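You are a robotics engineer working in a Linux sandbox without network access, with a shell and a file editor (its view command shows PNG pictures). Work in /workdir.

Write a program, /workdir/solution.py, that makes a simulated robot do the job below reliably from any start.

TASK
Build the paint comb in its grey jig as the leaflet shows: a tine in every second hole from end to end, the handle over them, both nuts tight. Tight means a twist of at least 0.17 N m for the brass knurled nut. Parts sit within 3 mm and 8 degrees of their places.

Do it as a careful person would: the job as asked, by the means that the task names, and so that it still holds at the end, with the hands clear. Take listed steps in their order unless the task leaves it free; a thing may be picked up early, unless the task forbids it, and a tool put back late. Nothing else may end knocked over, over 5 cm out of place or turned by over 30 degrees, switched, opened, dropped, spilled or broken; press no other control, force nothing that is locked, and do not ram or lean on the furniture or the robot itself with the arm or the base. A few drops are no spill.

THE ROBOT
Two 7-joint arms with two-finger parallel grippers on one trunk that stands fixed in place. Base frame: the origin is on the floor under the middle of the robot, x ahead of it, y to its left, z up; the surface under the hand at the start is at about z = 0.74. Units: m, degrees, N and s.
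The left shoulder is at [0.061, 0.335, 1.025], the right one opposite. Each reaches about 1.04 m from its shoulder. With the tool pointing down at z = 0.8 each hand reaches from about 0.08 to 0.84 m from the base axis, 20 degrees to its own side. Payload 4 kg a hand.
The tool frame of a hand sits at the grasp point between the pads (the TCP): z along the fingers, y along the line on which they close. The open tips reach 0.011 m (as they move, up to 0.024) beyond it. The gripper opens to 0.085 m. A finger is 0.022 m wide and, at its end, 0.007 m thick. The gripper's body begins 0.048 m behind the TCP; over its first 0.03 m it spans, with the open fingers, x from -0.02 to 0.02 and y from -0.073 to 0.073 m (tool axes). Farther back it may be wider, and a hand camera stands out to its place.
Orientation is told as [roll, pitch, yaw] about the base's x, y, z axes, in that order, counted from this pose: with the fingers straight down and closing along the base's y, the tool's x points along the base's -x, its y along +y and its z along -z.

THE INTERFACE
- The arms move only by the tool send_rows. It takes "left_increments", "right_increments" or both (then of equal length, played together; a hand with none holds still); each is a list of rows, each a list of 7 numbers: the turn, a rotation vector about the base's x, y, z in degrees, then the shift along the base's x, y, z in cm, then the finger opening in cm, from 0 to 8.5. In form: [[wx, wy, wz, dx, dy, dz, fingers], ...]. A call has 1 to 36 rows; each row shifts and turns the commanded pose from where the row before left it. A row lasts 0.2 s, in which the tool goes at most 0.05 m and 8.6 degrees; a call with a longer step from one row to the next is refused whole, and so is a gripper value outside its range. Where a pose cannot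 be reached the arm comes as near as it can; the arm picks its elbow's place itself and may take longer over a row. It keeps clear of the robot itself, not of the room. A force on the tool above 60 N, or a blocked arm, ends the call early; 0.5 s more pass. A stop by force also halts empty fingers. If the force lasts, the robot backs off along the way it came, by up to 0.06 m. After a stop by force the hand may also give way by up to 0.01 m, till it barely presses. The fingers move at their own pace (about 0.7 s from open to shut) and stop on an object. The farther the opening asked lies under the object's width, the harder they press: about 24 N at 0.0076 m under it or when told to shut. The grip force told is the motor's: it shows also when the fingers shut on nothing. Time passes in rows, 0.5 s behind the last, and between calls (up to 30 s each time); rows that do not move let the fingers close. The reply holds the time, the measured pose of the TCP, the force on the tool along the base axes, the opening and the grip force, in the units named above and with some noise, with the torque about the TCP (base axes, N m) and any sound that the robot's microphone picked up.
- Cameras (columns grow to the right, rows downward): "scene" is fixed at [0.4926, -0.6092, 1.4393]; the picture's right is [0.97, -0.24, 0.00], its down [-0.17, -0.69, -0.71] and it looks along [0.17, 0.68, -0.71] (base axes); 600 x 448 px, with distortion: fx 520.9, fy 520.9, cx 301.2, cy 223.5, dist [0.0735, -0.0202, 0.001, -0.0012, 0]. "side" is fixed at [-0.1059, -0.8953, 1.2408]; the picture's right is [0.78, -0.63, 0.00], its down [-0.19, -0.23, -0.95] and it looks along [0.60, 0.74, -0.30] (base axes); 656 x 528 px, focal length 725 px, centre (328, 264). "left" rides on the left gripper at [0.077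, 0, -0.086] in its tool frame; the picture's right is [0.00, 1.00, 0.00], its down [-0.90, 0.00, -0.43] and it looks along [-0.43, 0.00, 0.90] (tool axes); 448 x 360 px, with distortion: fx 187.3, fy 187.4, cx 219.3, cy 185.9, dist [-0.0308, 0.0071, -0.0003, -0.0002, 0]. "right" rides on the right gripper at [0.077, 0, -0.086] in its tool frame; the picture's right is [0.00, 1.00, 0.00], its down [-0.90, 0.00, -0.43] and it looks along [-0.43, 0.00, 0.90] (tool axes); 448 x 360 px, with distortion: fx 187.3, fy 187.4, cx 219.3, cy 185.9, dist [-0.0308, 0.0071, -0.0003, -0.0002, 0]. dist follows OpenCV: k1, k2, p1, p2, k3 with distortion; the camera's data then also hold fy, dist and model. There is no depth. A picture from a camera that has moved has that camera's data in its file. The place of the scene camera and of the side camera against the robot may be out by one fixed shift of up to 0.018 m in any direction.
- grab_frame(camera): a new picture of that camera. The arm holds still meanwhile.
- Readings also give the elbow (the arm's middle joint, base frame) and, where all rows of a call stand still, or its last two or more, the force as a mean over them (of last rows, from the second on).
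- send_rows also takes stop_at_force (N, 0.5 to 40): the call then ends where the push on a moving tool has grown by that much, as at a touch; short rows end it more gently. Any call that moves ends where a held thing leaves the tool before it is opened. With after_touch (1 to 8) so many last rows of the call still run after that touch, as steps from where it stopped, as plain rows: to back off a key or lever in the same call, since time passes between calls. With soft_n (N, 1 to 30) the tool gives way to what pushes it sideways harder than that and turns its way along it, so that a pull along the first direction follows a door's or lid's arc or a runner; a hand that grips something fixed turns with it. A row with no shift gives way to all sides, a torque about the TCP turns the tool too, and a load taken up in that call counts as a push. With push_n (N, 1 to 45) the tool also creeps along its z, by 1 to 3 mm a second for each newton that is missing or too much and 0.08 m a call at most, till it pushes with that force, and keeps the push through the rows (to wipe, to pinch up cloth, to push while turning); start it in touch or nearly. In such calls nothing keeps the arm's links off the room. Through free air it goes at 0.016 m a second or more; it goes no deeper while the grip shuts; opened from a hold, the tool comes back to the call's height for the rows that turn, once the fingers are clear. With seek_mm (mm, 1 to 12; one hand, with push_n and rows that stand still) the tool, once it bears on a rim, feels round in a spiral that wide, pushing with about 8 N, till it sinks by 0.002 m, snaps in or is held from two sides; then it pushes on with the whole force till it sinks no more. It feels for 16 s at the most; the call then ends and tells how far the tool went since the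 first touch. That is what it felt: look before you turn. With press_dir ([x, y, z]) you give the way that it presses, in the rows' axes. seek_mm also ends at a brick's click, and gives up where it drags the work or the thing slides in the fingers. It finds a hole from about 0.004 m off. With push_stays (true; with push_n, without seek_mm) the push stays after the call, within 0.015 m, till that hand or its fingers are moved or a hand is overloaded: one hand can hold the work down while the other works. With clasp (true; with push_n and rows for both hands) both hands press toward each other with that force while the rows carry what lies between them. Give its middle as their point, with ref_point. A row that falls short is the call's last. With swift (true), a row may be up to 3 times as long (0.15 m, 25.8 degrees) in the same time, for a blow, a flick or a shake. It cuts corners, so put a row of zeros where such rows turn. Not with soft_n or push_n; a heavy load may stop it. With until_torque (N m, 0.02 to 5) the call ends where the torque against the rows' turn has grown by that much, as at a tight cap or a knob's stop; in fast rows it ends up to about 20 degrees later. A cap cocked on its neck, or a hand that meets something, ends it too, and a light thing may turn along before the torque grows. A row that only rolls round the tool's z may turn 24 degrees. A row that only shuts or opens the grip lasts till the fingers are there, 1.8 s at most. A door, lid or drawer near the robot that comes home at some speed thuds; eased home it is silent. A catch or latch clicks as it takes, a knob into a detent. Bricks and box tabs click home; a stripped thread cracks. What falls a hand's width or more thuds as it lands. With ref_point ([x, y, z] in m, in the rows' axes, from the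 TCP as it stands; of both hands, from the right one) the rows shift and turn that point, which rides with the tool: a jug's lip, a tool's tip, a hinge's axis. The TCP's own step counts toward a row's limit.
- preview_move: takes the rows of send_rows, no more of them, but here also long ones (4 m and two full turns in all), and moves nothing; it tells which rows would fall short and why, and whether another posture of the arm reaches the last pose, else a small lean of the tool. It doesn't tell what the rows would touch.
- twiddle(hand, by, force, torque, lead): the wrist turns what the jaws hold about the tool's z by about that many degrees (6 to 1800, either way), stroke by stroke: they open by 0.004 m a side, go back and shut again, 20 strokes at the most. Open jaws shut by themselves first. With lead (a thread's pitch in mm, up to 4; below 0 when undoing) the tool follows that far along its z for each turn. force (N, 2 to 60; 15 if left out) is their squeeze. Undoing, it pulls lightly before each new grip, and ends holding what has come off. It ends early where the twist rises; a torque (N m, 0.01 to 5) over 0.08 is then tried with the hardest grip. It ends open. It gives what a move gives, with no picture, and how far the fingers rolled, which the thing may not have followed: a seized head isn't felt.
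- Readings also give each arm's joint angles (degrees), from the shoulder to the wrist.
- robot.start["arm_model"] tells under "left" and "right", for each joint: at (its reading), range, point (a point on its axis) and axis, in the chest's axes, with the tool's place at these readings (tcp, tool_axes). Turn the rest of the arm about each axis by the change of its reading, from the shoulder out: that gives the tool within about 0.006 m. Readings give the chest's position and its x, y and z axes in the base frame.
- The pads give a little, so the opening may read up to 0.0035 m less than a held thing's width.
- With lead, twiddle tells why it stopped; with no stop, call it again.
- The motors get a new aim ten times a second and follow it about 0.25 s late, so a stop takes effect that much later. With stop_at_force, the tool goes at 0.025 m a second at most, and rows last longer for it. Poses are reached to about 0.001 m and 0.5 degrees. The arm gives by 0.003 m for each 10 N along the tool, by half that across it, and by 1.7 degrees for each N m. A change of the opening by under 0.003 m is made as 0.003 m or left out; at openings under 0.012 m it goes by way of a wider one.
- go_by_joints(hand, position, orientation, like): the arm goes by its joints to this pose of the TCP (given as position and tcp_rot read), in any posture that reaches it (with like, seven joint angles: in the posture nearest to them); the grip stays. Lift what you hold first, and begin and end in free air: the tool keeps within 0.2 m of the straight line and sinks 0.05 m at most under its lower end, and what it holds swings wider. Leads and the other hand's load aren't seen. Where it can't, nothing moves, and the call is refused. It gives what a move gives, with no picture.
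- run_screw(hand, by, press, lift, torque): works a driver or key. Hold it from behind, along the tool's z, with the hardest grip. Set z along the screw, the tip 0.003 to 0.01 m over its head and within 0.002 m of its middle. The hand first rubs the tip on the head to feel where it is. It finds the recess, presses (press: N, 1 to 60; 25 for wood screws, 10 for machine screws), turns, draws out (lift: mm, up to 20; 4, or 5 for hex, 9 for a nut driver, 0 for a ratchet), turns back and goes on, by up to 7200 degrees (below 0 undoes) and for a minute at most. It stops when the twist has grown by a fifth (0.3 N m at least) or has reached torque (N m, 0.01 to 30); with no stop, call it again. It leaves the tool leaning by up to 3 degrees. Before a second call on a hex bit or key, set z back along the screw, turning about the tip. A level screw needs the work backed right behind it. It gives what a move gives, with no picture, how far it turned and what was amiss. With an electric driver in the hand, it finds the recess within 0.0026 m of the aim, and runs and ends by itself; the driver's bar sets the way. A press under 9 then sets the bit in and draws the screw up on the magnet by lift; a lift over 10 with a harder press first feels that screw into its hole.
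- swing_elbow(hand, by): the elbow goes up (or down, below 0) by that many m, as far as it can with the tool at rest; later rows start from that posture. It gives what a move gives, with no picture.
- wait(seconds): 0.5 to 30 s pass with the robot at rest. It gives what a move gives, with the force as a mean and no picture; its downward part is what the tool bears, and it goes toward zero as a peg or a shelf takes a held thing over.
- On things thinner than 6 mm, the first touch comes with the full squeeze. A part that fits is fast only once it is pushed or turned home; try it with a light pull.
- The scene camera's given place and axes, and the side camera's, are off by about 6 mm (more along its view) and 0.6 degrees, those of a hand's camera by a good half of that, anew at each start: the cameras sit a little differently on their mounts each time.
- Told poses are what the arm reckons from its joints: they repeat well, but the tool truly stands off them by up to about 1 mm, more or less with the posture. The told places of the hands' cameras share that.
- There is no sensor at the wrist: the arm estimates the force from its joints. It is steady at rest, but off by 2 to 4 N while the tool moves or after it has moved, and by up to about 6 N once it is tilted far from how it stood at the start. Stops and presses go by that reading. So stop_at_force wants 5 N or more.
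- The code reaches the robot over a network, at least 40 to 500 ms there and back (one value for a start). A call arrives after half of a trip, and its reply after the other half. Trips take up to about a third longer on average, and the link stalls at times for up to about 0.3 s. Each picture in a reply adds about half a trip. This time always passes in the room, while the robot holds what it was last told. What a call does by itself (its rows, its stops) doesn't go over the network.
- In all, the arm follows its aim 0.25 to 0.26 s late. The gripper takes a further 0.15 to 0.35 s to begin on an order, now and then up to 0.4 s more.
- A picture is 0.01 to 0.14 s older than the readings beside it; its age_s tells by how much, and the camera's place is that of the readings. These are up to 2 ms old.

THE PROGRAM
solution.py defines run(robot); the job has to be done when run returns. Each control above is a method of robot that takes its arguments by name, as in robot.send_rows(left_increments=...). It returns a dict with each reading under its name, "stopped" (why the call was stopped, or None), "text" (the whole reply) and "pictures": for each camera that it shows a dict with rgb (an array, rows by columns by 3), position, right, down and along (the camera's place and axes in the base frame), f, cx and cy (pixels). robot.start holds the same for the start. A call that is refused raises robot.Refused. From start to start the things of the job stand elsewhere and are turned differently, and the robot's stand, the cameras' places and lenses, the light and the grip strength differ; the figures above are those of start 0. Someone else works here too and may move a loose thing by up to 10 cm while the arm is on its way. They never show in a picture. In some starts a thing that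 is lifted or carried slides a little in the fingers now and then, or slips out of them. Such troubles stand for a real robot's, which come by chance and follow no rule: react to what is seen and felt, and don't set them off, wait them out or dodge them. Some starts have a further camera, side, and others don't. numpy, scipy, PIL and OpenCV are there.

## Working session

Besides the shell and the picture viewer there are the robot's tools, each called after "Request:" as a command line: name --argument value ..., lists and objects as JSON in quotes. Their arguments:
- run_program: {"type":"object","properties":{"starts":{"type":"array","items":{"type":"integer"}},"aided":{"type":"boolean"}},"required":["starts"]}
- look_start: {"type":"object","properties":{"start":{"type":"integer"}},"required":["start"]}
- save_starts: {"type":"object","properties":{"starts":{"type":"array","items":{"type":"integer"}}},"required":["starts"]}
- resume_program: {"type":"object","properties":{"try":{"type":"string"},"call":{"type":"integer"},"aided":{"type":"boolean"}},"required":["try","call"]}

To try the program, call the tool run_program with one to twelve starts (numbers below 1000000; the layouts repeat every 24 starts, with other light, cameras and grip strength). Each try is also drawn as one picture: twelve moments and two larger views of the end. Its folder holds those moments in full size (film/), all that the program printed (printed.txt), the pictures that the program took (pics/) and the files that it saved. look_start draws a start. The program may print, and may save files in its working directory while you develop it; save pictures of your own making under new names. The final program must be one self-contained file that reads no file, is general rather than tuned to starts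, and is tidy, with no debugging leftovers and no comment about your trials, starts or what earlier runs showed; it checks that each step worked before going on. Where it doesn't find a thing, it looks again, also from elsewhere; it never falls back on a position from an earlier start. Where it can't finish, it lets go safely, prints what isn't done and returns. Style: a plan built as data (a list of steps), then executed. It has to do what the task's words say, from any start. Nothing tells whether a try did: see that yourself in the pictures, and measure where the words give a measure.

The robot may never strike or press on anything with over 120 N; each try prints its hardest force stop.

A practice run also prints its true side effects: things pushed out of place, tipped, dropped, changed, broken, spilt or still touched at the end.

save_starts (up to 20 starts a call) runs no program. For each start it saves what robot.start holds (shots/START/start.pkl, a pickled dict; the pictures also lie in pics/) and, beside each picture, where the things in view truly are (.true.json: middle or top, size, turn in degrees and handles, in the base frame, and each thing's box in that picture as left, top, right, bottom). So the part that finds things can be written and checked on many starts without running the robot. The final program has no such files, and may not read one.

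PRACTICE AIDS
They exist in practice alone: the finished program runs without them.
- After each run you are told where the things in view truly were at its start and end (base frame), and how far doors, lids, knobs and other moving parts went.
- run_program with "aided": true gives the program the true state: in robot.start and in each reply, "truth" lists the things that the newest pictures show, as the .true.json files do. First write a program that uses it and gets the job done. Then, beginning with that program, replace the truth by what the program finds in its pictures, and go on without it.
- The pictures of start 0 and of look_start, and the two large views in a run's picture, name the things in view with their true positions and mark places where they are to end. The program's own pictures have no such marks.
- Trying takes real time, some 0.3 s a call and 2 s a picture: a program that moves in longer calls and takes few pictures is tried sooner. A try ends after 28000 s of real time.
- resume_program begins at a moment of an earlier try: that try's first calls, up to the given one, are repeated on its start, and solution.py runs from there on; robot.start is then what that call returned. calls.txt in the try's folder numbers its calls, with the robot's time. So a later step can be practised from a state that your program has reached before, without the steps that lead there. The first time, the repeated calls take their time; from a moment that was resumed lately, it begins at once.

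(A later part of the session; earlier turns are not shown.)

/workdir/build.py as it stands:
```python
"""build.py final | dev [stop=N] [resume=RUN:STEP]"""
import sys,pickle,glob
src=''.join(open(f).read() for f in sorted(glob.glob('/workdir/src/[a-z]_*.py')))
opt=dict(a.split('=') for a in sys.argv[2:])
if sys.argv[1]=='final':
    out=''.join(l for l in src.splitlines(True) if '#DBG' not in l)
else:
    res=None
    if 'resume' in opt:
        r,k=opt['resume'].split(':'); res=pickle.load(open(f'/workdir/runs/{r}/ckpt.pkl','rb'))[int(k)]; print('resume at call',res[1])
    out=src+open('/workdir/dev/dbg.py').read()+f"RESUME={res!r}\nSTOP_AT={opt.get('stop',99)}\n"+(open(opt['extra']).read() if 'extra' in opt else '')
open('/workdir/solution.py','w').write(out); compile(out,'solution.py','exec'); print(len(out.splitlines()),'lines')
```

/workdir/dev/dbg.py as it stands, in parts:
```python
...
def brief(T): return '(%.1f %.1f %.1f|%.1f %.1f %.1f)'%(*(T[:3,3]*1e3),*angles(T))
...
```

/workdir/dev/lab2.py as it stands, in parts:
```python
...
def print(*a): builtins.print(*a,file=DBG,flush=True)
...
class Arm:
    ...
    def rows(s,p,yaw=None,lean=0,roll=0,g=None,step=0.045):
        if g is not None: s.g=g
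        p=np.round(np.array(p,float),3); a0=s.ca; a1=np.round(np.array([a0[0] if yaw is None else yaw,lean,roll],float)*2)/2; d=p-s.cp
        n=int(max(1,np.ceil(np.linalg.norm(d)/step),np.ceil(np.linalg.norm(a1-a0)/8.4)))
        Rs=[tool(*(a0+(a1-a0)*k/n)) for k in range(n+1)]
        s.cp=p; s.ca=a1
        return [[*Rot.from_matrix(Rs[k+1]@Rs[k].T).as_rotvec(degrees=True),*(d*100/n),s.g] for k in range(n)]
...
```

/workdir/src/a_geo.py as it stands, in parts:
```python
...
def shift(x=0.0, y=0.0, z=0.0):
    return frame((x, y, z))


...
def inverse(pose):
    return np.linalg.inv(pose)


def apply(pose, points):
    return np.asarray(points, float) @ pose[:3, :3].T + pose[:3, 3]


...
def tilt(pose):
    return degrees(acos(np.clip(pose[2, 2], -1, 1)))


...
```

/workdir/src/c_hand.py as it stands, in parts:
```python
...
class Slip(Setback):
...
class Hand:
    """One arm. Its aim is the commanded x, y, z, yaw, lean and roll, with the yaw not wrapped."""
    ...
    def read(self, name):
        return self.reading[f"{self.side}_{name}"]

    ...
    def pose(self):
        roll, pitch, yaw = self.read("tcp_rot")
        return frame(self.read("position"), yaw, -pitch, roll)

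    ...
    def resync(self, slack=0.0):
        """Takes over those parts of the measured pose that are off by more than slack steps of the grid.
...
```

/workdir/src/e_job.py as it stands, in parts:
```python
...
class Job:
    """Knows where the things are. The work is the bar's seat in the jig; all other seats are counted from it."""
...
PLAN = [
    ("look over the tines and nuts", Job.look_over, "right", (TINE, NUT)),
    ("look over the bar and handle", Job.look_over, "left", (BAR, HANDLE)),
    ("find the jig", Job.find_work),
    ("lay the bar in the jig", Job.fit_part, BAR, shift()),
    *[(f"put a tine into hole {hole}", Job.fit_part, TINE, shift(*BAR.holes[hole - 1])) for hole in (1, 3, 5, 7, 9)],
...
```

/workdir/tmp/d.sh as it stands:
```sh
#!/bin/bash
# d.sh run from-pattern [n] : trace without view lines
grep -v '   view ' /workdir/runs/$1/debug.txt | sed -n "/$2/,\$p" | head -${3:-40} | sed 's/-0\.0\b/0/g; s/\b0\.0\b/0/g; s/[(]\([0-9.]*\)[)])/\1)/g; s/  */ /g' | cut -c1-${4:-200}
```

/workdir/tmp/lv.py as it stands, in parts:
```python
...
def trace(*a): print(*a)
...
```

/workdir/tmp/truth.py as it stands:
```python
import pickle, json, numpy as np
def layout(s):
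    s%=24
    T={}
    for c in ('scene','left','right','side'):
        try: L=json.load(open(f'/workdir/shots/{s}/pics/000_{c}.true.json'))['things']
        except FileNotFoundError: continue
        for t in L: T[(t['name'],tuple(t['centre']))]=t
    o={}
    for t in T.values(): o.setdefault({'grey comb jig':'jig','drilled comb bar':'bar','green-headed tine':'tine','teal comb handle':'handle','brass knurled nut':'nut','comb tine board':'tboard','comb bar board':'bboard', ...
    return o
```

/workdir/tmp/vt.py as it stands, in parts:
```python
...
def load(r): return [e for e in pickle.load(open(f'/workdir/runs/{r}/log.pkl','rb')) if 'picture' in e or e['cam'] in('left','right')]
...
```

```bash
cd /workdir && cat dev/droplab.py; cat tmp/mock.py tmp/p2.py; tmp/d.sh 021_start4 'STEP 5 ' 14 200; tmp/d.sh 021_start4 ' 151.3 #66 plan' 14 200;  tmp/d.sh 021_start4 'STEP 10 ' 14 200
```

```text
def drop_one(job, model, seat, k):
    rng=np.random.default_rng(_S['lay']*100+k)
    keep=[p.copy() for p in job.loose[model]]
    hand=job.pick(model, job.work@seat); at=hand.pose@hand.held
    job.loose[model]=[p for p in keep if apart(p,at)>0.02]
    goal=job.work@seat; turn=job.stance(hand,model,goal,inverse(hand.held),ENTRY[model]+.01,job.obstacles(model,goal))[1]
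    end=raised(goal@turn@inverse(hand.held),ENTRY[model]+.038)
    here=frame(hand.aim[:3],*hand.aim[3:]); rows=[]
    for p in (raised(here,max(.93-here[2,3],0)),raised(end,max(.93-end[2,3],0)),end): rows+=hand.rows_to(hand.nearest(p),keep_in_reach=True)
    rows=[list(r) for r in rows+hand.still(2)]; n=int(rng.integers(0,len(rows)-1)) if rng.random()<.6 else len(rows)-1
    for r in rows[n:]: r[6]=100*model.width+2
    hand.load=None; hand.opening=model.width+.02; hand.send(rows); hand.resync(2.0)
    trace('DROP',model.name,'row',n,'of',len(rows),brief(here),brief(end))
    job.robot.wait(seconds=2)
    mid=here[:3,3]+(end[:3,3]-here[:3,3])*min(1,(n+1)/len(rows)*1.1)
    for tw,h in((-110,.97),(0,.95),(110,.95)):
        hand.travel(frame((*mid[:2],h),hand.free_yaw(mid)+tw),.085); hand.look()
    hand.travel(frame((.42,.35*hand.outwards+.1,1.02),hand.free_yaw(np.array([.42,.35*hand.outwards]))+60*hand.winding)) if k in(4,6,7) else None
    show_truth(job,model.name)
_run2=run
def run(robot):
    _S['lay']=layout_id(robot)
    if _S['lay'] in (2,6,9,12,15,18):
        PLAN[7:]=[('drop tine',drop_one,TINE,shift(*BAR.holes[2*k]),k) for k in range(5)]+[('drop nut',drop_one,NUT,nut_seat(STUD_PLACES[k],.006),5+k) for k in range(2)]+[('drop handle',drop_one,HANDLE,shift(z=BAR_HEIGHT),7)]
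    _run2(robot)
import sys; sys.path.insert(0,'/workdir/tmp')
exec(open('/workdir/tmp/base.py').read())
from truth import layout
class Mock:
    class Refused(Exception): pass
    def __init__(s,n): s.start=pickle.load(open(f'/workdir/shots/{n}/start.pkl','rb')); s.previews=0
    def preview_move(s,**k): s.previews+=1; return {'text':'every row is in reach'}
def mkjob(n):
    o=layout(n); job=Job(Mock(n)); job.use=lambda h:h
    j=o['jig'][0]; job.work=frame((*j['centre'][:2],TABLE+POCKET_FLOOR),j['yaw'])
    job.work=aligned(job.work,frame(yaw=bearing(job.work[:3,3]-job.hands['left'].shoulder)))
    for k,m in(('bar',BAR),('handle',HANDLE),('tine',TINE),('nut',NUT)): job.loose[m]=[tpose(m,t) for t in o.get(k,[])]
    b=o['bar'][0]
    if b['tilt']==90: job.loose[BAR]=[frame((*b['centre'][:2],b['centre'][2]),b['yaw'],0,90)@shift(z=-.0235)]
    H=np.array([p[:3,3] for p in job.loose[TINE]]); job.loose[RACK]=[frame((*H.mean(0)[:2],BOARD),bearing(np.linalg.svd(H-H.mean(0))[2][0]))]
    job.hand=job.hands['left']; return job
def desc(job,m,thing,seat):
    t0=time.time(); job.robot.previews=0; h=job.plan(m,thing,seat); s=seat
    if h is None: h=job.plan(m,thing,None); s=None
    if h is None: return 'NONE',None
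    job.hand=h.hand; held=in_hand(m,thing,h.pose); c,e=job.ending(h.hand,m,held,h.grip.width,s,job.points([thing])); E=e@inverse(held)
    f=lambda P:'%d/%d/%d'%(h.hand.twist(P),*np.round(angles(P)[1:]))
    return f"{h.hand.side[0]}{'' if h.grip is m.grips[0] else np.round(h.grip.centre,3)} {f(h.pose)}>{f(E)}"+(f" REST{brief(e)}" if s is None else '')+(f" {time.time()-t0:.1f}s" if time.time()-t0>1.5 else '')+(f" p{job.robot.previews}" if job.robot.previews else ''),(e if s is None else None)
exec(open('/workdir/tmp/mock.py').read())
def lying(x,y,z,yaw,lean=LYING_TILT): return frame((x,y,z+LYING_HEIGHT),yaw,lean)@shift(*-TINE.middle)
def one(k):
    rg=np.random.default_rng(k); n=k%24; job=mkjob(n); job.loose[BAR]=[]; job.fitted=[(BAR,shift())]; h=rg.integers(0,5)
    job.fitted+=[(TINE,shift(*BAR.holes[2*i])) for i in range(h)]; seat=shift(*BAR.holes[2*h])
    while True:
        p=rg.uniform(-1,1,2)*((.08,.03) if k%2 else (.2,.15)); onp=abs(p[0])<.135 and abs(p[1])<.05
        w=apply(job.work,(*p,0)); T=lying(w[0],w[1],.75 if onp else TABLE,rg.uniform(0,360))
        P=job.points(); P=P[P[:,2]>.7505]
        if cKDTree(P).query(apply(T,filling(TINE)))[0].min()>.005 and w[0]<.82: break
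    job.loose[TINE]=[T]; o=inverse(job.work)@T
    d,rest=desc(job,TINE,T,seat); s=f'{k} L{n} ({w[0]:.2f},{w[1]:.2f}) head>{bearing(T[:2,2]):.0f} | w({p[0]*1e3:.0f},{p[1]*1e3:.0f}) {bearing(o[:2,2]):.0f} | {d}'
    if rest is not None:
        job.loose[TINE]=[rest]; s+=' || '+desc(job,TINE,rest,seat)[0]
    return s
for o in Pool(2).map(one,range(int(sys.argv[1]),int(sys.argv[2]))): print(o)
 262.1 #125 STEP 5 put a tine into hole 3
 262.1 #125 plan tine (672.2 -176.2 799.0|0 0 0) 25.3 (left, (669.9 -174.8 827.8|150.0 -20.0 0), (0, 0, 0.0055))
 266.5 #126 l 14 (656.5 -167.3 869.7|150.3 -20.0 0.2) e[-0.5 -0.3 -0.3 0.3 0 0.2] F [0.72, 0.32, 1.84] Tz -0.05 w 0.0269 0.1 j7 -10.7 
 266.5 #127 sighted tine (672.5 -176.7 799.0|150.0 0 0) 1.0 off (-0.5 0.3 -0.2|0 0 0)
 268.5 #128 l 3 (659.8 -169.2 861.0|150.3 -20.0 0.2) e[-0.2 -0.2 0 0.3 0 0.2] F [0.43, -0.01, 1.17] Tz -0.09 w 0.0269 0 j7 -10.7 
 271.2 #129 l 9 (670.0 -175.7 827.6|150.3 -20.0 0.3) e[0 -0.7 -0.4 0.3 0 0.3] F [-0.9, 0.9, 1.3] Tz 0.01 w 0.0269 0.1 j7 -10.7 6 
 271.2 #130 sighted tine (672.5 -176.6 799.0|150.0 0 0) 1.0 off (0 -0.2 0|0 0 0)
 273.2 #131 l 1 (669.8 -175.5 827.3|150.3 -20.0 0.2) e[-0.2 -0.5 -0.7 0.3 0 0.2] F [-1.56, 1.15, 1.83] Tz 0.02 w 0.0129 18.3 j7 -10.7 
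 275.1 #132 l 5 (669.5 -175.6 883.4|150.3 -20.0 0.2) e[-0.5 -0.6 -0.6 0.3 0 0.2] F [-0.1, -0.1, 0.1] Tz -0.01 w 0.0129 17.8 j7 -10.6 
 277.5 #133 l 13 (703.0 11.3 929.7|159.2 -20.1 0.1) e[-22.0 -123.7 31.7 -5.8 -0.1 0.1] F [-1.2, 0.3, 2.0] Tz 0.08 w 0.0037 0 j7 -3.6 [heard: thud, stopped in row 7 (left hand): the held thing left the
 277.5 #133 SETBACK put a tine into hole 3 the tine slipped out of the fingers
 282.2 #134 l 19 (681.8 81.7 888.9|-71.5 -0.3 0.1) e[-0.2 0.7 -1.1 0 -0.3 0.1] F [-1.36, 1.31, 1.15] Tz -0.08 w 0.0847 0 j7 -120.8 
 286.1 #136 l 13 (703.3 65.6 888.9|-161.3 -0.1 0.1) e[0.3 0.6 -1.1 0.2 -0.1 0.1] F [-0.31, 1.14, 1.04] Tz -0.04 w 0.0847 0.1 j7 -37.7 
 290.1 #138 l 13 (659.8 -19.5 889.2|108.7 -0.2 -0.1) e[-0.2 0.5 -0.8 0.2 -0.2 -0.1] F [0.8, 0.9, 0.66] Tz -0.02 w 0.0847 0.1 j7 41.5 
 151.3 #66 plan bar (443.4 107.0 739.9|134.6 0 0) 7.1 (left, (443.4 107.0 768.0|134.6 0 0), (0, 0, 0.008))
 157.6 #67 l 23 (443.0 107.5 870.1|134.6 0.1 0) e[0 0.5 0.1 0.1 0.1 0] F [-0.2, 0.65, 0.64] Tz -0.06 w 0.0415 0.1 j7 15.3 
 157.6 #68 sighted bar (443.7 107.5 740.4|134.6 0 0) 0.96 off (0.1 -0.6 0.5|0 0 0)
 159.8 #69 l 4 (444.3 106.8 804.3|134.6 0.1 0) e[0.3 -0.2 0.3 0.1 0.1 0] F [0.08, -0.2, -0.58] Tz -0.08 w 0.0415 0.1 j7 15.1 
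 162.4 #70 l 9 (444.5 107.3 769.1|134.6 0.1 0) e[0.5 0.3 0.1 0.1 0.1 0] F [0, 1.3, 2.8] Tz -0.12 w 0.0415 0.1 j7 15.0 6 
 162.4 #71 sighted bar (443.8 107.5 740.3|134.6 0 0) 1.0 off (0 -0.1 -0.1|0 0 0)
 164.5 #72 l 1 (444.6 107.3 769.5|134.6 0.1 -0.1) e[0.6 0.3 0.5 0.1 0.1 -0.1] F [0.02, 1.37, 2.89] Tz -0.1 w 0.0279 21.4 j7 15.0 
 165.9 #73 l 3 (443.9 107.4 804.5|134.6 0 -0.1) e[-0.1 0.4 0.5 0.1 0 -0.1] F [-0.9, 1.6, 0.1] Tz -0.08 w 0.0279 22.0 j7 14.9 
 167.5 #74 l 21 (469.4 106.4 855.5|148.8 0.1 0.2) e[-218.6 6.4 -4.5 -121.2 0.1 0.2] F [1.5, 1.1, 0.2] Tz 0.08 w 0.0177 0.1 j7 6.0 [stopped in row 4 (left hand): the held thing left the tool; the comma
 167.5 #74 SETBACK lay the bar in the jig the bar slipped out of the fingers
 172.3 #75 l 20 (398.1 85.7 889.4|15.8 0 0.1) e[1.1 -0.3 -0.6 -0.2 0 0.1] F [-0.46, 0.3, 0.63] Tz -0.07 w 0.0847 0.1 j7 110.9 
 176.3 #77 l 13 (490.1 35.3 889.0|105.7 0.3 0) e[1.1 0.3 -1.0 -0.3 0.3 0] F [0.24, 0.96, 0.18] Tz -0.02 w 0.0847 0 j7 36.3 
 180.3 #79 l 13 (541.6 127.7 889.5|-164.2 0.3 0.2) e[0.6 0.7 -0.5 -0.2 0.3 0.2] F [-0.16, 1.41, 1.11] Tz -0.17 w 0.0847 0.1 j7 -27.9 
 184.2 #81 l 13 (448.0 179.4 889.5|-74.3 0.2 0.2) e[0 0.4 -0.5 -0.3 0.2 0.2] F [-0.69, 1.44, 1.55] Tz -0.03 w 0.0847 0.1 j7 -102.5 
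 511.9 #268 STEP 10 set the first nut on its stud
 511.9 #268 plan nut (665.4 -266.1 749.0|0 0 0) 40.7 (left, (662.1 -262.7 777.6|135.0 -30.0 0), (0, 0, 0.0055))
 516.0 #269 l 13 (629.4 -230.7 857.6|134.9 -29.8 -0.1) e[0.4 -0.7 -0.4 -0.1 0.2 -0.1] F [0.82, 0.04, 0.65] Tz -0.05 w 0.0381 0 j7 5.4 
 516.0 #270 sighted nut (665.8 -266.6 749.0|135.0 0 0) 1.0 off (-0.6 0.1 -0.3|0 0 0)
 518.1 #271 l 4 (650.8 -252.1 807.7|134.9 -29.8 -0.1) e[0.8 -1.1 -0.3 -0.1 0.2 -0.1] F [0.16, 0.95, -0.2] Tz 0 w 0.0381 0.1 j7 4.9 
 519.6 #272 l 3 (650.5 -251.1 808.0|134.9 -29.8 -0.1) e[0.5 -0.1 0 -0.1 0.2 -0.1] F [-0.72, 1.95, -0.08] Tz -0.05 w 0.0381 0 j7 5.0 
 522.2 #273 l 9 (662.7 -262.2 778.3|134.9 -29.8 -0.1) e[-0.3 0.8 0.3 -0.1 0.2 -0.1] F [0.2, 0.8, 0.2] Tz 0 w 0.0381 0 j7 4.6 6 
 522.2 #274 sighted nut (665.4 -265.9 749.0|135.0 0 0) 1.0 off (0.7 -0.2 0.4|0 0 0)
 524.4 #275 l 1 (662.5 -262.4 777.6|134.9 -29.8 -0.1) e[-0.5 0.6 -0.4 -0.1 0.2 -0.1] F [0.28, 0.88, 0.84] Tz 0.01 w 0.0245 20.7 j7 4.6 
 525.9 #276 l 3 (662.2 -262.3 812.8|134.9 -29.8 -0.2) e[-0.8 0.7 -0.2 -0.1 0.2 -0.2] F [0.9, 0.6, 1.0] Tz -0.14 w 0.0139 0.1 j7 4.2 [stopped in row 3 (left hand): the held thing left the tool; the com
 525.9 #276 SETBACK set the first nut on its stud the nut slipped out of the fingers
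 531.8 #277 l 25 (410.0 479.6 1020.1|-157.7 0.1 -0.1) e[0 -0.4 0.1 -0.2 0.1 -0.1] F [-0.8, 1.49, 0.96] Tz -0.13 w 0.0139 0 j7 10.6 
 536.5 #278 r 19 (606.3 -219.5 890.2|-38.6 -0.1 -0.1) e[-0.7 -0.5 0.2 -0.1 -0.1 -0.1] F [0.7, 0.77, 1.28] Tz -0.05 w 0.0847 0.1 j7 103.0 
 540.4 #280 r 13 (710.7 -208.1 890.2|-128.4 0 0) e[-1.3 -1.1 0.2 0.1 0 0] F [-0.68, 0.82, -0.32] Tz -0.08 w 0.0853 0 j7 30.5 
```

```bash
cd /workdir && cat > tmp/sl.py <<'EOF'
import glob,re,sys,os
for f in sorted(glob.glob('/workdir/runs/'+(sys.argv[1] if len(sys.argv)>1 else '0*')+'/debug.txt')):
    t0=None; L=open(f).read().splitlines(); out=[]; carry=0
    for i,l in enumerate(L):
        m=re.match(r'\s*([\d.]+) #\d+\s+([lr]) (\d+) \((.*?)\|.* w ([\d.]+) ([\d.]+) ',l)
        if not m: continue
        t=float(m.group(1)); g=float(m.group(6))
        if 'left the' in l and t0: out.append('%s %.1fs w%s (%s)'%(m.group(2),t-t0,w0,m.group(4))); t0=None
        elif g>10 and t0 is None and m.group(3)=='1': t0=t; w0=m.group(5)
        elif g<2 and m.group(3)=='1': t0=None
    if out: print(f.split('/')[-2],' | '.join(out))
EOF
python tmp/sl.py
```

```text
016_start0 l 48.6s w0.0281 (626.4 129.3 1020.1) | l 11.5s w0.0281 (627.3 128.2 917.7)
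017_start0 l 67.3s w0.0281 (527.7 69.4 952.9)
017_start5 l 30.5s w0.0281 (665.4 137.2 999.4) | l 7.4s w0.0289 (709.2 138.5 933.7)
018_start0 l 2.7s w0.0281 (577.0 227.9 922.2) | l 19.4s w0.0281 (540.1 47.8 980.5) | l 52.0s w0.0281 (567.5 51.3 945.9)
018_start10 l 16.2s w0.0281 (633.6 117.0 1001.5)
018_start13 l 6.8s w0.028 (571.4 47.5 941.6)
018_start6 l 189.8s w0.028 (631.0 76.3 859.4)
020_start14 l 3.6s w0.018 (618.4 521.7 928.9)
021_start0 r 141.6s w0.0248 (570.6 -276.8 818.0)
021_start4 l 3.0s w0.0279 (469.4 106.4 855.5) | l 4.3s w0.0129 (703.0 11.3 929.7) | l 1.5s w0.0245 (662.2 -262.3 812.8)
```

```bash
cd /workdir && cat > dev/droplab.py <<'EOF'

# ---- drop lab: the fingers open at a random moment of a carry
LAB=dict(mean={'bar':14,'tine':7,'handle':14,'nut':7},most=2,skip_tighten=True)
_L=dict(rng=None,left=None,n={},load=None)
_send=Hand.send
def send(self,rows,**o):
    if self.load and not o.get('push_n') and _L['n'].get(_S['step'],0)<LAB['most']:
        if _L['left'] is None: _L['left']=_L['rng'].exponential(LAB['mean'][self.load.name])
        dur=.2*len(rows)+.5
        if _L['left']<.2*len(rows) and len(rows)>1:
            n=max(int(_L['left']/.2)-1,0); rows=[list(r) for r in rows[:n+3]]
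            for r in rows[n:]: r[6]=100*(self.width+.015)
            _L['left']=None; _L['n'][_S['step']]=_L['n'].get(_S['step'],0)+1
            model,self.load=self.load,None; self.opening=self.width+.015
            _send(self,rows[-36:] if len(rows)<=36 else rows,**o); self.resync()
            trace('DROP',model.name,'row',n,brief(self.pose@self.held))
            raise Slip(model,self.pose@self.held)
        _L['left']=max(_L['left']-dur,0)
    return _send(self,rows,**o)
Hand.send=send
_plan=Job.plan
def plan(self,model,thing,seat):
    if seat is not None:
        T=[t for t in _S.get('truth') or [] if t['name'].endswith(model.name)]
        mid=apply(thing,(0,0,{'tine':-.0185,'nut':.0055,'bar':.0235,'handle':.0222}[model.name]))
        if T:
            t=min(T,key=lambda t:np.linalg.norm(t['centre']-mid))
            trace('TRUE',model.name,'err',np.round((mid-t['centre'])*1e3),'tilt',t['tilt'],round(tilt(thing)),'w',brief(inverse(self.work)@thing@shift(*model.middle)))
    return _plan(self,model,thing,seat)
Job.plan=plan
_run2=run
def run(robot):
    _L['rng']=np.random.default_rng(int(robot.start['pictures']['scene']['rgb'].astype(int).sum())%99991)
    if LAB['skip_tighten']: PLAN[:]=[s for s in PLAN if s[1] is not Job.tighten]
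    _run2(robot)
EOF
cat > tmp/s.sh <<'EOF'
#!/bin/bash
# s.sh run [pattern] : short story of a run
grep -hE "${2:-STEP|SETBACK|DROP|TRUE|plan |sunk|rest |Traceback|Error|screw|push}" /workdir/runs/$1/debug.txt | grep -v '^ *[0-9.]* #[0-9]*    [lr] ' | sed -E 's/-0\.0\b/0/g; s/\.0\b//g; s/\.[0-9]\b//g; s/ +/ /g; s/#[0-9]+ //; s/SETBACK .*(jig|hole [0-9]|tines|its stud|nut) (the|no) /!! \2 /; s/, \(0, 0, 0[.0-9]*\)//; s/slipped out of the fingers/slipped/' | grep -v 'slipped$' | cut -c1-${3:-150}
EOF
chmod +x tmp/s.sh; python build.py dev extra=dev/droplab.py
```

```text
1722 lines
```

Request:
run_program --starts '[2,9,12,18,21,5]' --aided true

```text
start 2: the program ran to its end; ended at 552 s after 358 calls; force stops 0; side effects: none; picture: runs/022_start2/film.png
truly, at the start (base frame, m): grey comb jig middle [0.678, 0.15, 0.77], turned -90.0 degrees; drilled comb bar middle [0.68, 0.403, 0.772], turned -10.0 degrees; green-headed tine middle [0.58, -0.132, 0.78], turned -90.0 degrees; green-headed tine middle [0.63, -0.133, 0.78], turned -90.0 degrees; green-headed tine middle [0.68, -0.133, 0.78], turned -90.0 degrees; green-headed tine middle [0.73, -0.133, 0.78], turned -90.0 degrees; green-headed tine middle [0.78, -0.134, 0.78], turned -90.0 degrees; teal comb handle middle [0.69, 0.54, 0.768], turned 164.0 degrees; brass knurled nut middle [0.629, -0.223, 0.754], turned -90.0 degrees; brass knurled nut middle [0.735, -0.212, 0.754], turned -80.0 degrees; comb tine board middle [0.68, -0.178, 0.769], turned -90.0 degrees; comb bar board middle [0.652, 0.437, 0.744], turned -82.0 degrees; comb leaflet middle [0.939, 0.162, 0.873], turned -89.0 degrees
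truly, at the end (base frame, m): grey comb jig middle [0.678, 0.15, 0.77], turned -90.0 degrees; drilled comb bar middle [0.677, 0.15, 0.815], turned -90.0 degrees; green-headed tine middle [0.58, -0.132, 0.78], turned -90.0 degrees; green-headed tine middle [0.608, 0.084, 0.745], turned -172.0 degrees; green-headed tine middle [0.677, 0.219, 0.789], turned 104.0 degrees; green-headed tine middle [0.73, -0.133, 0.78], turned -90.0 degrees; green-headed tine middle [0.78, -0.134, 0.78], turned -90.0 degrees; teal comb handle middle [0.69, 0.54, 0.768], turned 164.0 degrees; brass knurled nut middle [0.629, -0.223, 0.754], turned -90.0 degrees; brass knurled nut middle [0.735, -0.212, 0.754], turned -80.0 degrees; comb tine board middle [0.68, -0.178, 0.769], turned -90.0 degrees; comb leaflet middle [0.939, 0.162, 0.873], turned -89.0 degrees; comb bar board middle [0.652, 0.437, 0.744], turned -82.0 degrees
lay the bar in the jig: the bar slipped out of the fingers
put a tine into hole 1: the tine slipped out of the fingers
put a tine into hole 1: the tine slipped out of the fingers
put a tine into hole 1: the tine slipped out of the fingers
put a tine into hole 1: the tine is not seen in its seat
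put a tine into hole 3: the tine slipped out of the fingers
put a tine into hole 3: the tine slipped out of the fingers
put a tine into hole 3: no hand can get at the tine
put a tine into hole 3: no hand can get at the tine
put a tine into hole 3: no hand can get at the tine
put a tine into hole 3: no hand can get at the tine
put a tine into hole 3: no hand can get at the tine
put a tine into hole 3: no hand can get at the tine
put a tine into hole 3: no hand can get at the tine
put a tine into hole 3: no hand can get at the tine
put a tine into hole 3: no hand can get at the tine
put a tine into hole 3: no hand can get at the tine
Not done: put a tine into hole 3; put a tine into hole 5; put a tine into hole 7; put a tine into hole 9; set the handle over the tines; set the first nut on its stud; set the second nut on its stud

start 9: the program ran to its end; ended at 964 s after 556 calls; force stops 0; side effects: none; picture: runs/022_start9/film.png
truly, at the start (base frame, m): grey comb jig middle [0.678, 0.25, 0.77], turned -90.0 degrees; drilled comb bar middle [0.65, 0.486, 0.772], turned 0.0 degrees; green-headed tine middle [0.578, -0.005, 0.78], turned -90.0 degrees; green-headed tine middle [0.628, -0.005, 0.78], turned -90.0 degrees; green-headed tine middle [0.678, -0.005, 0.78], turned -90.0 degrees; green-headed tine middle [0.728, -0.005, 0.78], turned -90.0 degrees; green-headed tine middle [0.778, -0.005, 0.78], turned -90.0 degrees; teal comb handle middle [0.681, 0.616, 0.771], turned -169.0 degrees; brass knurled nut middle [0.631, -0.077, 0.754], turned -107.0 degrees; brass knurled nut middle [0.728, -0.095, 0.754], turned -90.0 degrees; comb tine board middle [0.678, -0.05, 0.769], turned -90.0 degrees; comb bar board middle [0.65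, 0.536, 0.744], turned -90.0 degrees; comb leaflet middle [0.943, 0.25, 0.873], turned -90.0 degrees
truly, at the end (base frame, m): grey comb jig middle [0.678, 0.25, 0.77], turned -90.0 degrees; drilled comb bar middle [0.677, 0.251, 0.815], turned -90.0 degrees; green-headed tine middle [0.678, 0.251, 0.789], turned -75.0 degrees; green-headed tine middle [0.677, 0.181, 0.789], turned -131.0 degrees; green-headed tine middle [0.678, 0.321, 0.789], turned 16.0 degrees; green-headed tine middle [0.677, 0.286, 0.789], turned 53.0 degrees; green-headed tine middle [0.678, 0.216, 0.789], turned -75.0 degrees; teal comb handle middle [0.677, 0.251, 0.83], turned 90.0 degrees; brass knurled nut middle [0.678, 0.345, 0.838], turned -164.0 degrees; brass knurled nut middle [0.677, 0.157, 0.838], turned -87.0 degrees; comb bar board middle [0.65, 0.536, 0.744], turned -90.0 degrees
lay the bar in the jig: the bar slipped out of the fingers
lay the bar in the jig: the bar has to be gripped anew
put a tine into hole 3: the tine slipped out of the fingers
put a tine into hole 3: the tine slipped out of the fingers
put a tine into hole 3: the tine has to be gripped anew
put a tine into hole 5: the tine slipped out of the fingers
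put a tine into hole 7: the tine slipped out of the fingers
put a tine into hole 9: no hand can get at the tine
put a tine into hole 9: the tine slipped out of the fingers
put a tine into hole 9: the tine slipped out of the fingers
set the handle over the tines: the handle slipped out of the fingers
set the first nut on its stud: the nut slipped out of the fingers
set the first nut on its stud: the nut did not go into its seat
set the first nut on its stud: the nut did not go into its seat
set the first nut on its stud: the nut slipped out of the fingers
set the second nut on its stud: the nut slipped out of the fingers
The comb is built.

start 12: the program ran to its end; ended at 862 s after 490 calls; force stops 0; side effects: none; picture: runs/022_start12/film.png
truly, at the start (base frame, m): grey comb jig middle [0.628, 0.1, 0.77], turned -90.0 degrees; drilled comb bar middle [0.578, 0.334, 0.772], turned 28.0 degrees; green-headed tine middle [0.528, -0.155, 0.78], turned -90.0 degrees; green-headed tine middle [0.578, -0.155, 0.78], turned -90.0 degrees; green-headed tine middle [0.628, -0.155, 0.78], turned -90.0 degrees; green-headed tine middle [0.678, -0.155, 0.78], turned -90.0 degrees; green-headed tine middle [0.728, -0.155, 0.78], turned -90.0 degrees; teal comb handle middle [0.578, 0.521, 0.768], turned -93.0 degrees; brass knurled nut middle [0.584, -0.118, 0.754], turned 169.0 degrees; brass knurled nut middle [0.672, -0.119, 0.754], turned -174.0 degrees; comb tine board middle [0.628, -0.2, 0.769], turned -90.0 degrees
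truly, at the end (base frame, m): grey comb jig middle [0.628, 0.1, 0.77], turned -90.0 degrees; drilled comb bar middle [0.628, 0.099, 0.815], turned -90.0 degrees; green-headed tine middle [0.628, 0.029, 0.789], turned -50.0 degrees; green-headed tine middle [0.628, 0.099, 0.789], turned -108.0 degrees; green-headed tine middle [0.629, 0.169, 0.789], turned -165.0 degrees; green-headed tine middle [0.628, 0.134, 0.789], turned -74.0 degrees; green-headed tine middle [0.628, 0.065, 0.789], turned -106.0 degrees; teal comb handle middle [0.629, 0.099, 0.83], turned 90.0 degrees; brass knurled nut middle [0.628, 0.005, 0.838], turned -132.0 degrees; brass knurled nut middle [0.628, 0.193, 0.838], turned -130.0 degrees; comb bar board middle [0.624, 0.403, 0.744], turned -86.0 degrees
put a tine into hole 7: the tine slipped out of the fingers
put a tine into hole 7: the tine slipped out of the fingers
put a tine into hole 7: the tine has to be gripped anew
put a tine into hole 9: the tine slipped out of the fingers
put a tine into hole 9: the tine slipped out of the fingers
set the handle over the tines: the handle slipped out of the fingers
set the handle over the tines: the handle slipped out of the fingers
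set the handle over the tines: the handle has to be gripped anew
set the first nut on its stud: the nut slipped out of the fingers
set the second nut on its stud: the nut slipped out of the fingers
The comb is built.

start 18: the program ran to its end; ended at 1460 s after 772 calls; force stops 0; side effects: none; picture: runs/022_start18/film.png
truly, at the start (base frame, m): grey comb jig middle [0.678, 0.05, 0.77], turned -90.0 degrees; drilled comb bar middle [0.625, 0.311, 0.772], turned -11.0 degrees; green-headed tine middle [0.572, -0.182, 0.78], turned -91.0 degrees; green-headed tine middle [0.622, -0.183, 0.78], turned -91.0 degrees; green-headed tine middle [0.672, -0.183, 0.78], turned -91.0 degrees; green-headed tine middle [0.722, -0.184, 0.78], turned -91.0 degrees; green-headed tine middle [0.772, -0.184, 0.78], turned -91.0 degrees; teal comb handle middle [0.653, 0.436, 0.771], turned -148.0 degrees; brass knurled nut middle [0.621, -0.273, 0.754], turned -91.0 degrees; brass knurled nut middle [0.716, -0.218, 0.754], turned -91.0 degrees; comb tine board middle [0.671, -0.228, 0.769], turned -91.0 degrees; comb bar board middle [0.661, 0.375, 0.744], turned -96.0 degrees
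truly, at the end (base frame, m): 
put a tine into hole 1: the tine slipped out of the fingers
put a tine into hole 1: the tine slipped out of the fingers
put a tine into hole 5: the tine slipped out of the fingers
put a tine into hole 5: the tine slipped out of the fingers
put a tine into hole 7: the tine slipped out of the fingers
put a tine into hole 9: the tine slipped out of the fingers
set the handle over the tines: the handle slipped out of the fingers
set the handle over the tines: the handle slipped out of the fingers
set the handle over the tines: the handle has to be gripped anew
set the first nut on its stud: the nut slipped out of the fingers
set the first nut on its stud: the nut slipped out of the fingers
set the first nut on its stud: the jig was not found
set the first nut on its stud: the jig was not seen to stand still
set the first nut on its stud: the nut has to be gripped anew
set the first nut on its stud: the jig was not found
set the first nut on its stud: the nut is not seen in its seat
set the first nut on its stud: the nut did not go into its seat
set the first nut on its stud: the nut did not go into its seat
set the first nut on its stud: the nut did not go into its seat
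set the first nut on its stud: the nut did not go into its seat
set the first nut on its stud: the nut did not go into its seat
Not done: set the first nut on its stud; set the second nut on its stud

start 21: the program ran to its end; ended at 2295 s after 1258 calls; force stops 0; side effects: none; picture: runs/022_start21/film.png
truly, at the start (base frame, m): grey comb jig middle [0.628, 0.15, 0.77], turned -90.0 degrees; drilled comb bar middle [0.647, 0.327, 0.77], turned -7.0 degrees; green-headed tine middle [0.529, -0.087, 0.78], turned -91.0 degrees; green-headed tine middle [0.579, -0.088, 0.78], turned -91.0 degrees; green-headed tine middle [0.629, -0.089, 0.78], turned -91.0 degrees; green-headed tine middle [0.679, -0.09, 0.78], turned -91.0 degrees; green-headed tine middle [0.729, -0.092, 0.78], turned -91.0 degrees; teal comb handle middle [0.643, 0.574, 0.768], turned -112.0 degrees; brass knurled nut middle [0.582, -0.051, 0.754], turned -94.0 degrees; brass knurled nut middle [0.687, -0.151, 0.754], turned 126.0 degrees; comb bar board middle [0.614, 0.45, 0.744], turned -87.0 degrees; comb tine board middle [0.628, -0.134, 0.769], turned -91.0 degrees
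truly, at the end (base frame, m): grey comb jig middle [0.628, 0.15, 0.77], turned -90.0 degrees; drilled comb bar middle [0.629, 0.151, 0.815], turned -90.0 degrees; green-headed tine middle [0.628, 0.115, 0.789], turned -77.0 degrees; green-headed tine middle [0.629, 0.185, 0.789], turned -73.0 degrees; green-headed tine middle [0.629, 0.221, 0.789], turned -139.0 degrees; green-headed tine middle [0.628, 0.15, 0.789], turned -38.0 degrees; green-headed tine middle [0.562, 0.221, 0.745], turned 69.0 degrees; teal comb handle middle [0.643, 0.574, 0.768], turned -112.0 degrees; brass knurled nut middle [0.582, -0.05, 0.754], turned -94.0 degrees; brass knurled nut middle [0.687, -0.149, 0.754], turned 126.0 degrees; comb bar board middle [0.614, 0.45, 0.744], turned -87.0 degrees
lay the bar in the jig: the bar slipped out of the fingers
put a tine into hole 5: the tine slipped out of the fingers
put a tine into hole 5: the tine slipped out of the fingers
put a tine into hole 7: the tine slipped out of the fingers
put a tine into hole 7: the tine slipped out of the fingers
put a tine into hole 7: no tine was found
put a tine into hole 9: no tine was found
put a tine into hole 9: no tine was found
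put a tine into hole 9: no tine was found
put a tine into hole 9: no tine was found
put a tine into hole 9: no tine was found
put a tine into hole 9: no tine was found
put a tine into hole 9: no tine was found
put a tine into hole 9: no tine was found
put a tine into hole 9: the tine has to be gripped anew
put a tine into hole 9: the tine slipped out of the fingers
put a tine into hole 9: the tine slipped out of the fingers
put a tine into hole 9: the fingers did not shut on the tine
Not done: put a tine into hole 9; set the handle over the tines; set the first nut on its stud; set the second nut on its stud

start 5: the program ran to its end; ended at 626 s after 318 calls; force stops 0; side effects: none; picture: runs/022_start5/film.png
truly, at the start (base frame, m): grey comb jig middle [0.668, 0.065, 0.77], turned 166.0 degrees; drilled comb bar middle [0.632, 0.348, 0.772], turned 172.0 degrees; green-headed tine middle [0.578, -0.105, 0.78], turned -90.0 degrees; green-headed tine middle [0.628, -0.105, 0.78], turned -90.0 degrees; green-headed tine middle [0.678, -0.105, 0.78], turned -90.0 degrees; green-headed tine middle [0.728, -0.105, 0.78], turned -90.0 degrees; green-headed tine middle [0.778, -0.105, 0.78], turned -90.0 degrees; teal comb handle middle [0.664, 0.543, 0.771], turned 177.0 degrees; brass knurled nut middle [0.628, -0.195, 0.754], turned -90.0 degrees; brass knurled nut middle [0.742, -0.064, 0.754], turned -54.0 degrees; comb tine board middle [0.678, -0.15, 0.769], turned -90.0 degrees
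truly, at the end (base frame, m): grey comb jig middle [0.668, 0.065, 0.77], turned 166.0 degrees; drilled comb bar middle [0.466, 0.052, 0.754], turned 176.0 degrees; green-headed tine middle [0.396, 0.054, 0.753], turned 1.0 degrees; green-headed tine middle [0.833, 0.343, 0.745], turned 12.0 degrees; green-headed tine middle [0.658, 0.074, 0.756], turned -87.0 degrees; green-headed tine middle [0.728, -0.105, 0.78], turned -90.0 degrees; green-headed tine middle [0.778, -0.105, 0.78], turned -90.0 degrees; teal comb handle middle [0.664, 0.544, 0.771], turned 177.0 degrees; brass knurled nut middle [0.628, -0.195, 0.754], turned -90.0 degrees; comb bar board middle [0.662, 0.449, 0.744], turned -100.0 degrees
lay the bar in the jig: the bar slipped out of the fingers
put a tine into hole 3: the tine slipped out of the fingers
put a tine into hole 3: the fingers did not shut on the tine
put a tine into hole 3: the tine slipped out of the fingers
put a tine into hole 3: the jig was not found
put a tine into hole 3: the jig was not found
put a tine into hole 3: the jig was not found
put a tine into hole 3: the jig was not found
put a tine into hole 3: the jig was not found
put a tine into hole 3: the tine slipped out of the fingers
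put a tine into hole 3: the tine has to be gripped anew
put a tine into hole 3: the tine is not seen in its seat
put a tine into hole 3: no hand can get at the tine
Not done: put a tine into hole 3; put a tine into hole 5; put a tine into hole 7; put a tine into hole 9; set the handle over the tines; set the first nut on its stud; set the second nut on its stud
```

```bash
cd /workdir && tmp/s.sh 022_start5 | head -60
```

```text
 0 STEP 0 look over the tines and nuts
 19 STEP 1 look over the bar and handle
 43 STEP 2 find the jig
 55 STEP 3 lay the bar in the jig
 55 TRUE bar err [-0. -1. 1.] tilt 0 0 w (-101 266 -34|-174 -0 0)
 55 plan bar (631 347 749|172 -0 0) 2 (left, (631 347 777|172 0 0))
 81 DROP bar row 0 (668 64 805|166 0 -0)
 98 STEP 4 put a tine into hole 1
 98 TRUE tine err [ 1. -1. 1.] tilt 0 0 w (-47 -186 12|13 0 0)
 98 plan tine (579 -105 799|0 0 0) 1 (left, (579 -105 825|150 0 0))
 125 sunk tine -1
 130 STEP 5 put a tine into hole 3
 130 TRUE tine err [ 1. -1. 1.] tilt 0 0 w (1 -174 12|13 0 0)
 130 plan tine (628 -105 799|0 0 0) 6 (left, (627 -104 826|150 -5 0))
 145 DROP tine row 2 (629 2 903|150 -0 0)
 176 TRUE tine err [-0. -1. -0.] tilt 84 80 w (-51 1 -32|-74 80 0)
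 176 plan tine (617 72 758|-88 80 0) inf None
 176 plan tine (617 72 758|-88 80 0) relay 182 (right, (619 36 776|-88 -10 0), (0, 0, -0.038))
 205 !! the fingers did not shut on the tine
 220 TRUE tine err [ 0. -2. -2.] tilt 85 84 w (-38 2 -36|-88 84 0)
 220 plan tine (629 70 755|-101 84 0) inf None
 227 plan tine (629 70 755|-101 84 0) relay 164 (left, (637 89 772|63 -65 0))
 250 DROP tine row 0 (629 86 762|63 -84 -14)
 281 TRUE tine err [-1. -2. 2.] tilt 84 86 w (-40 10 -32|-104 86 0)
 281 plan tine (628 79 759|-117 86 0) 73 (left, (637 97 776|62 -65 0))
 332 !! the jig was not found
 360 !! the jig was not found
 388 !! the jig was not found
 416 !! the jig was not found
 447 !! the jig was not found
 519 TRUE tine err [ 0. -1. 2.] tilt 94 98 w (-50 -68 -39|101 82 180)
 519 plan tine (602 4 752|88 82 180) inf None
 519 plan tine (602 4 752|88 82 180) relay 13 (left, (603 11 775|88 -15 0))
 543 rest (400 75 746|90 -84 0) (400 77 770|90 -1 0)
 551 !! the tine has to be gripped anew
 567 TRUE tine err [ 0. -0. 1.] tilt 0 0 w (49 -163 12|13 0 0)
 567 plan tine (678 -105 799|0 0 0) 10 (right, (676 -106 826|-165 -5 0))
 596 sunk tine -0
 601 !! the tine is not seen in its seat
 618 TRUE tine err [ 0. -2. -3.] tilt 84 84 w (12 9 -36|-169 84 0)
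 618 plan tine (676 71 755|177 84 0) inf None
 618 plan tine (676 71 755|177 84 0) relay inf None
 618 !! no hand can get at the tine
```

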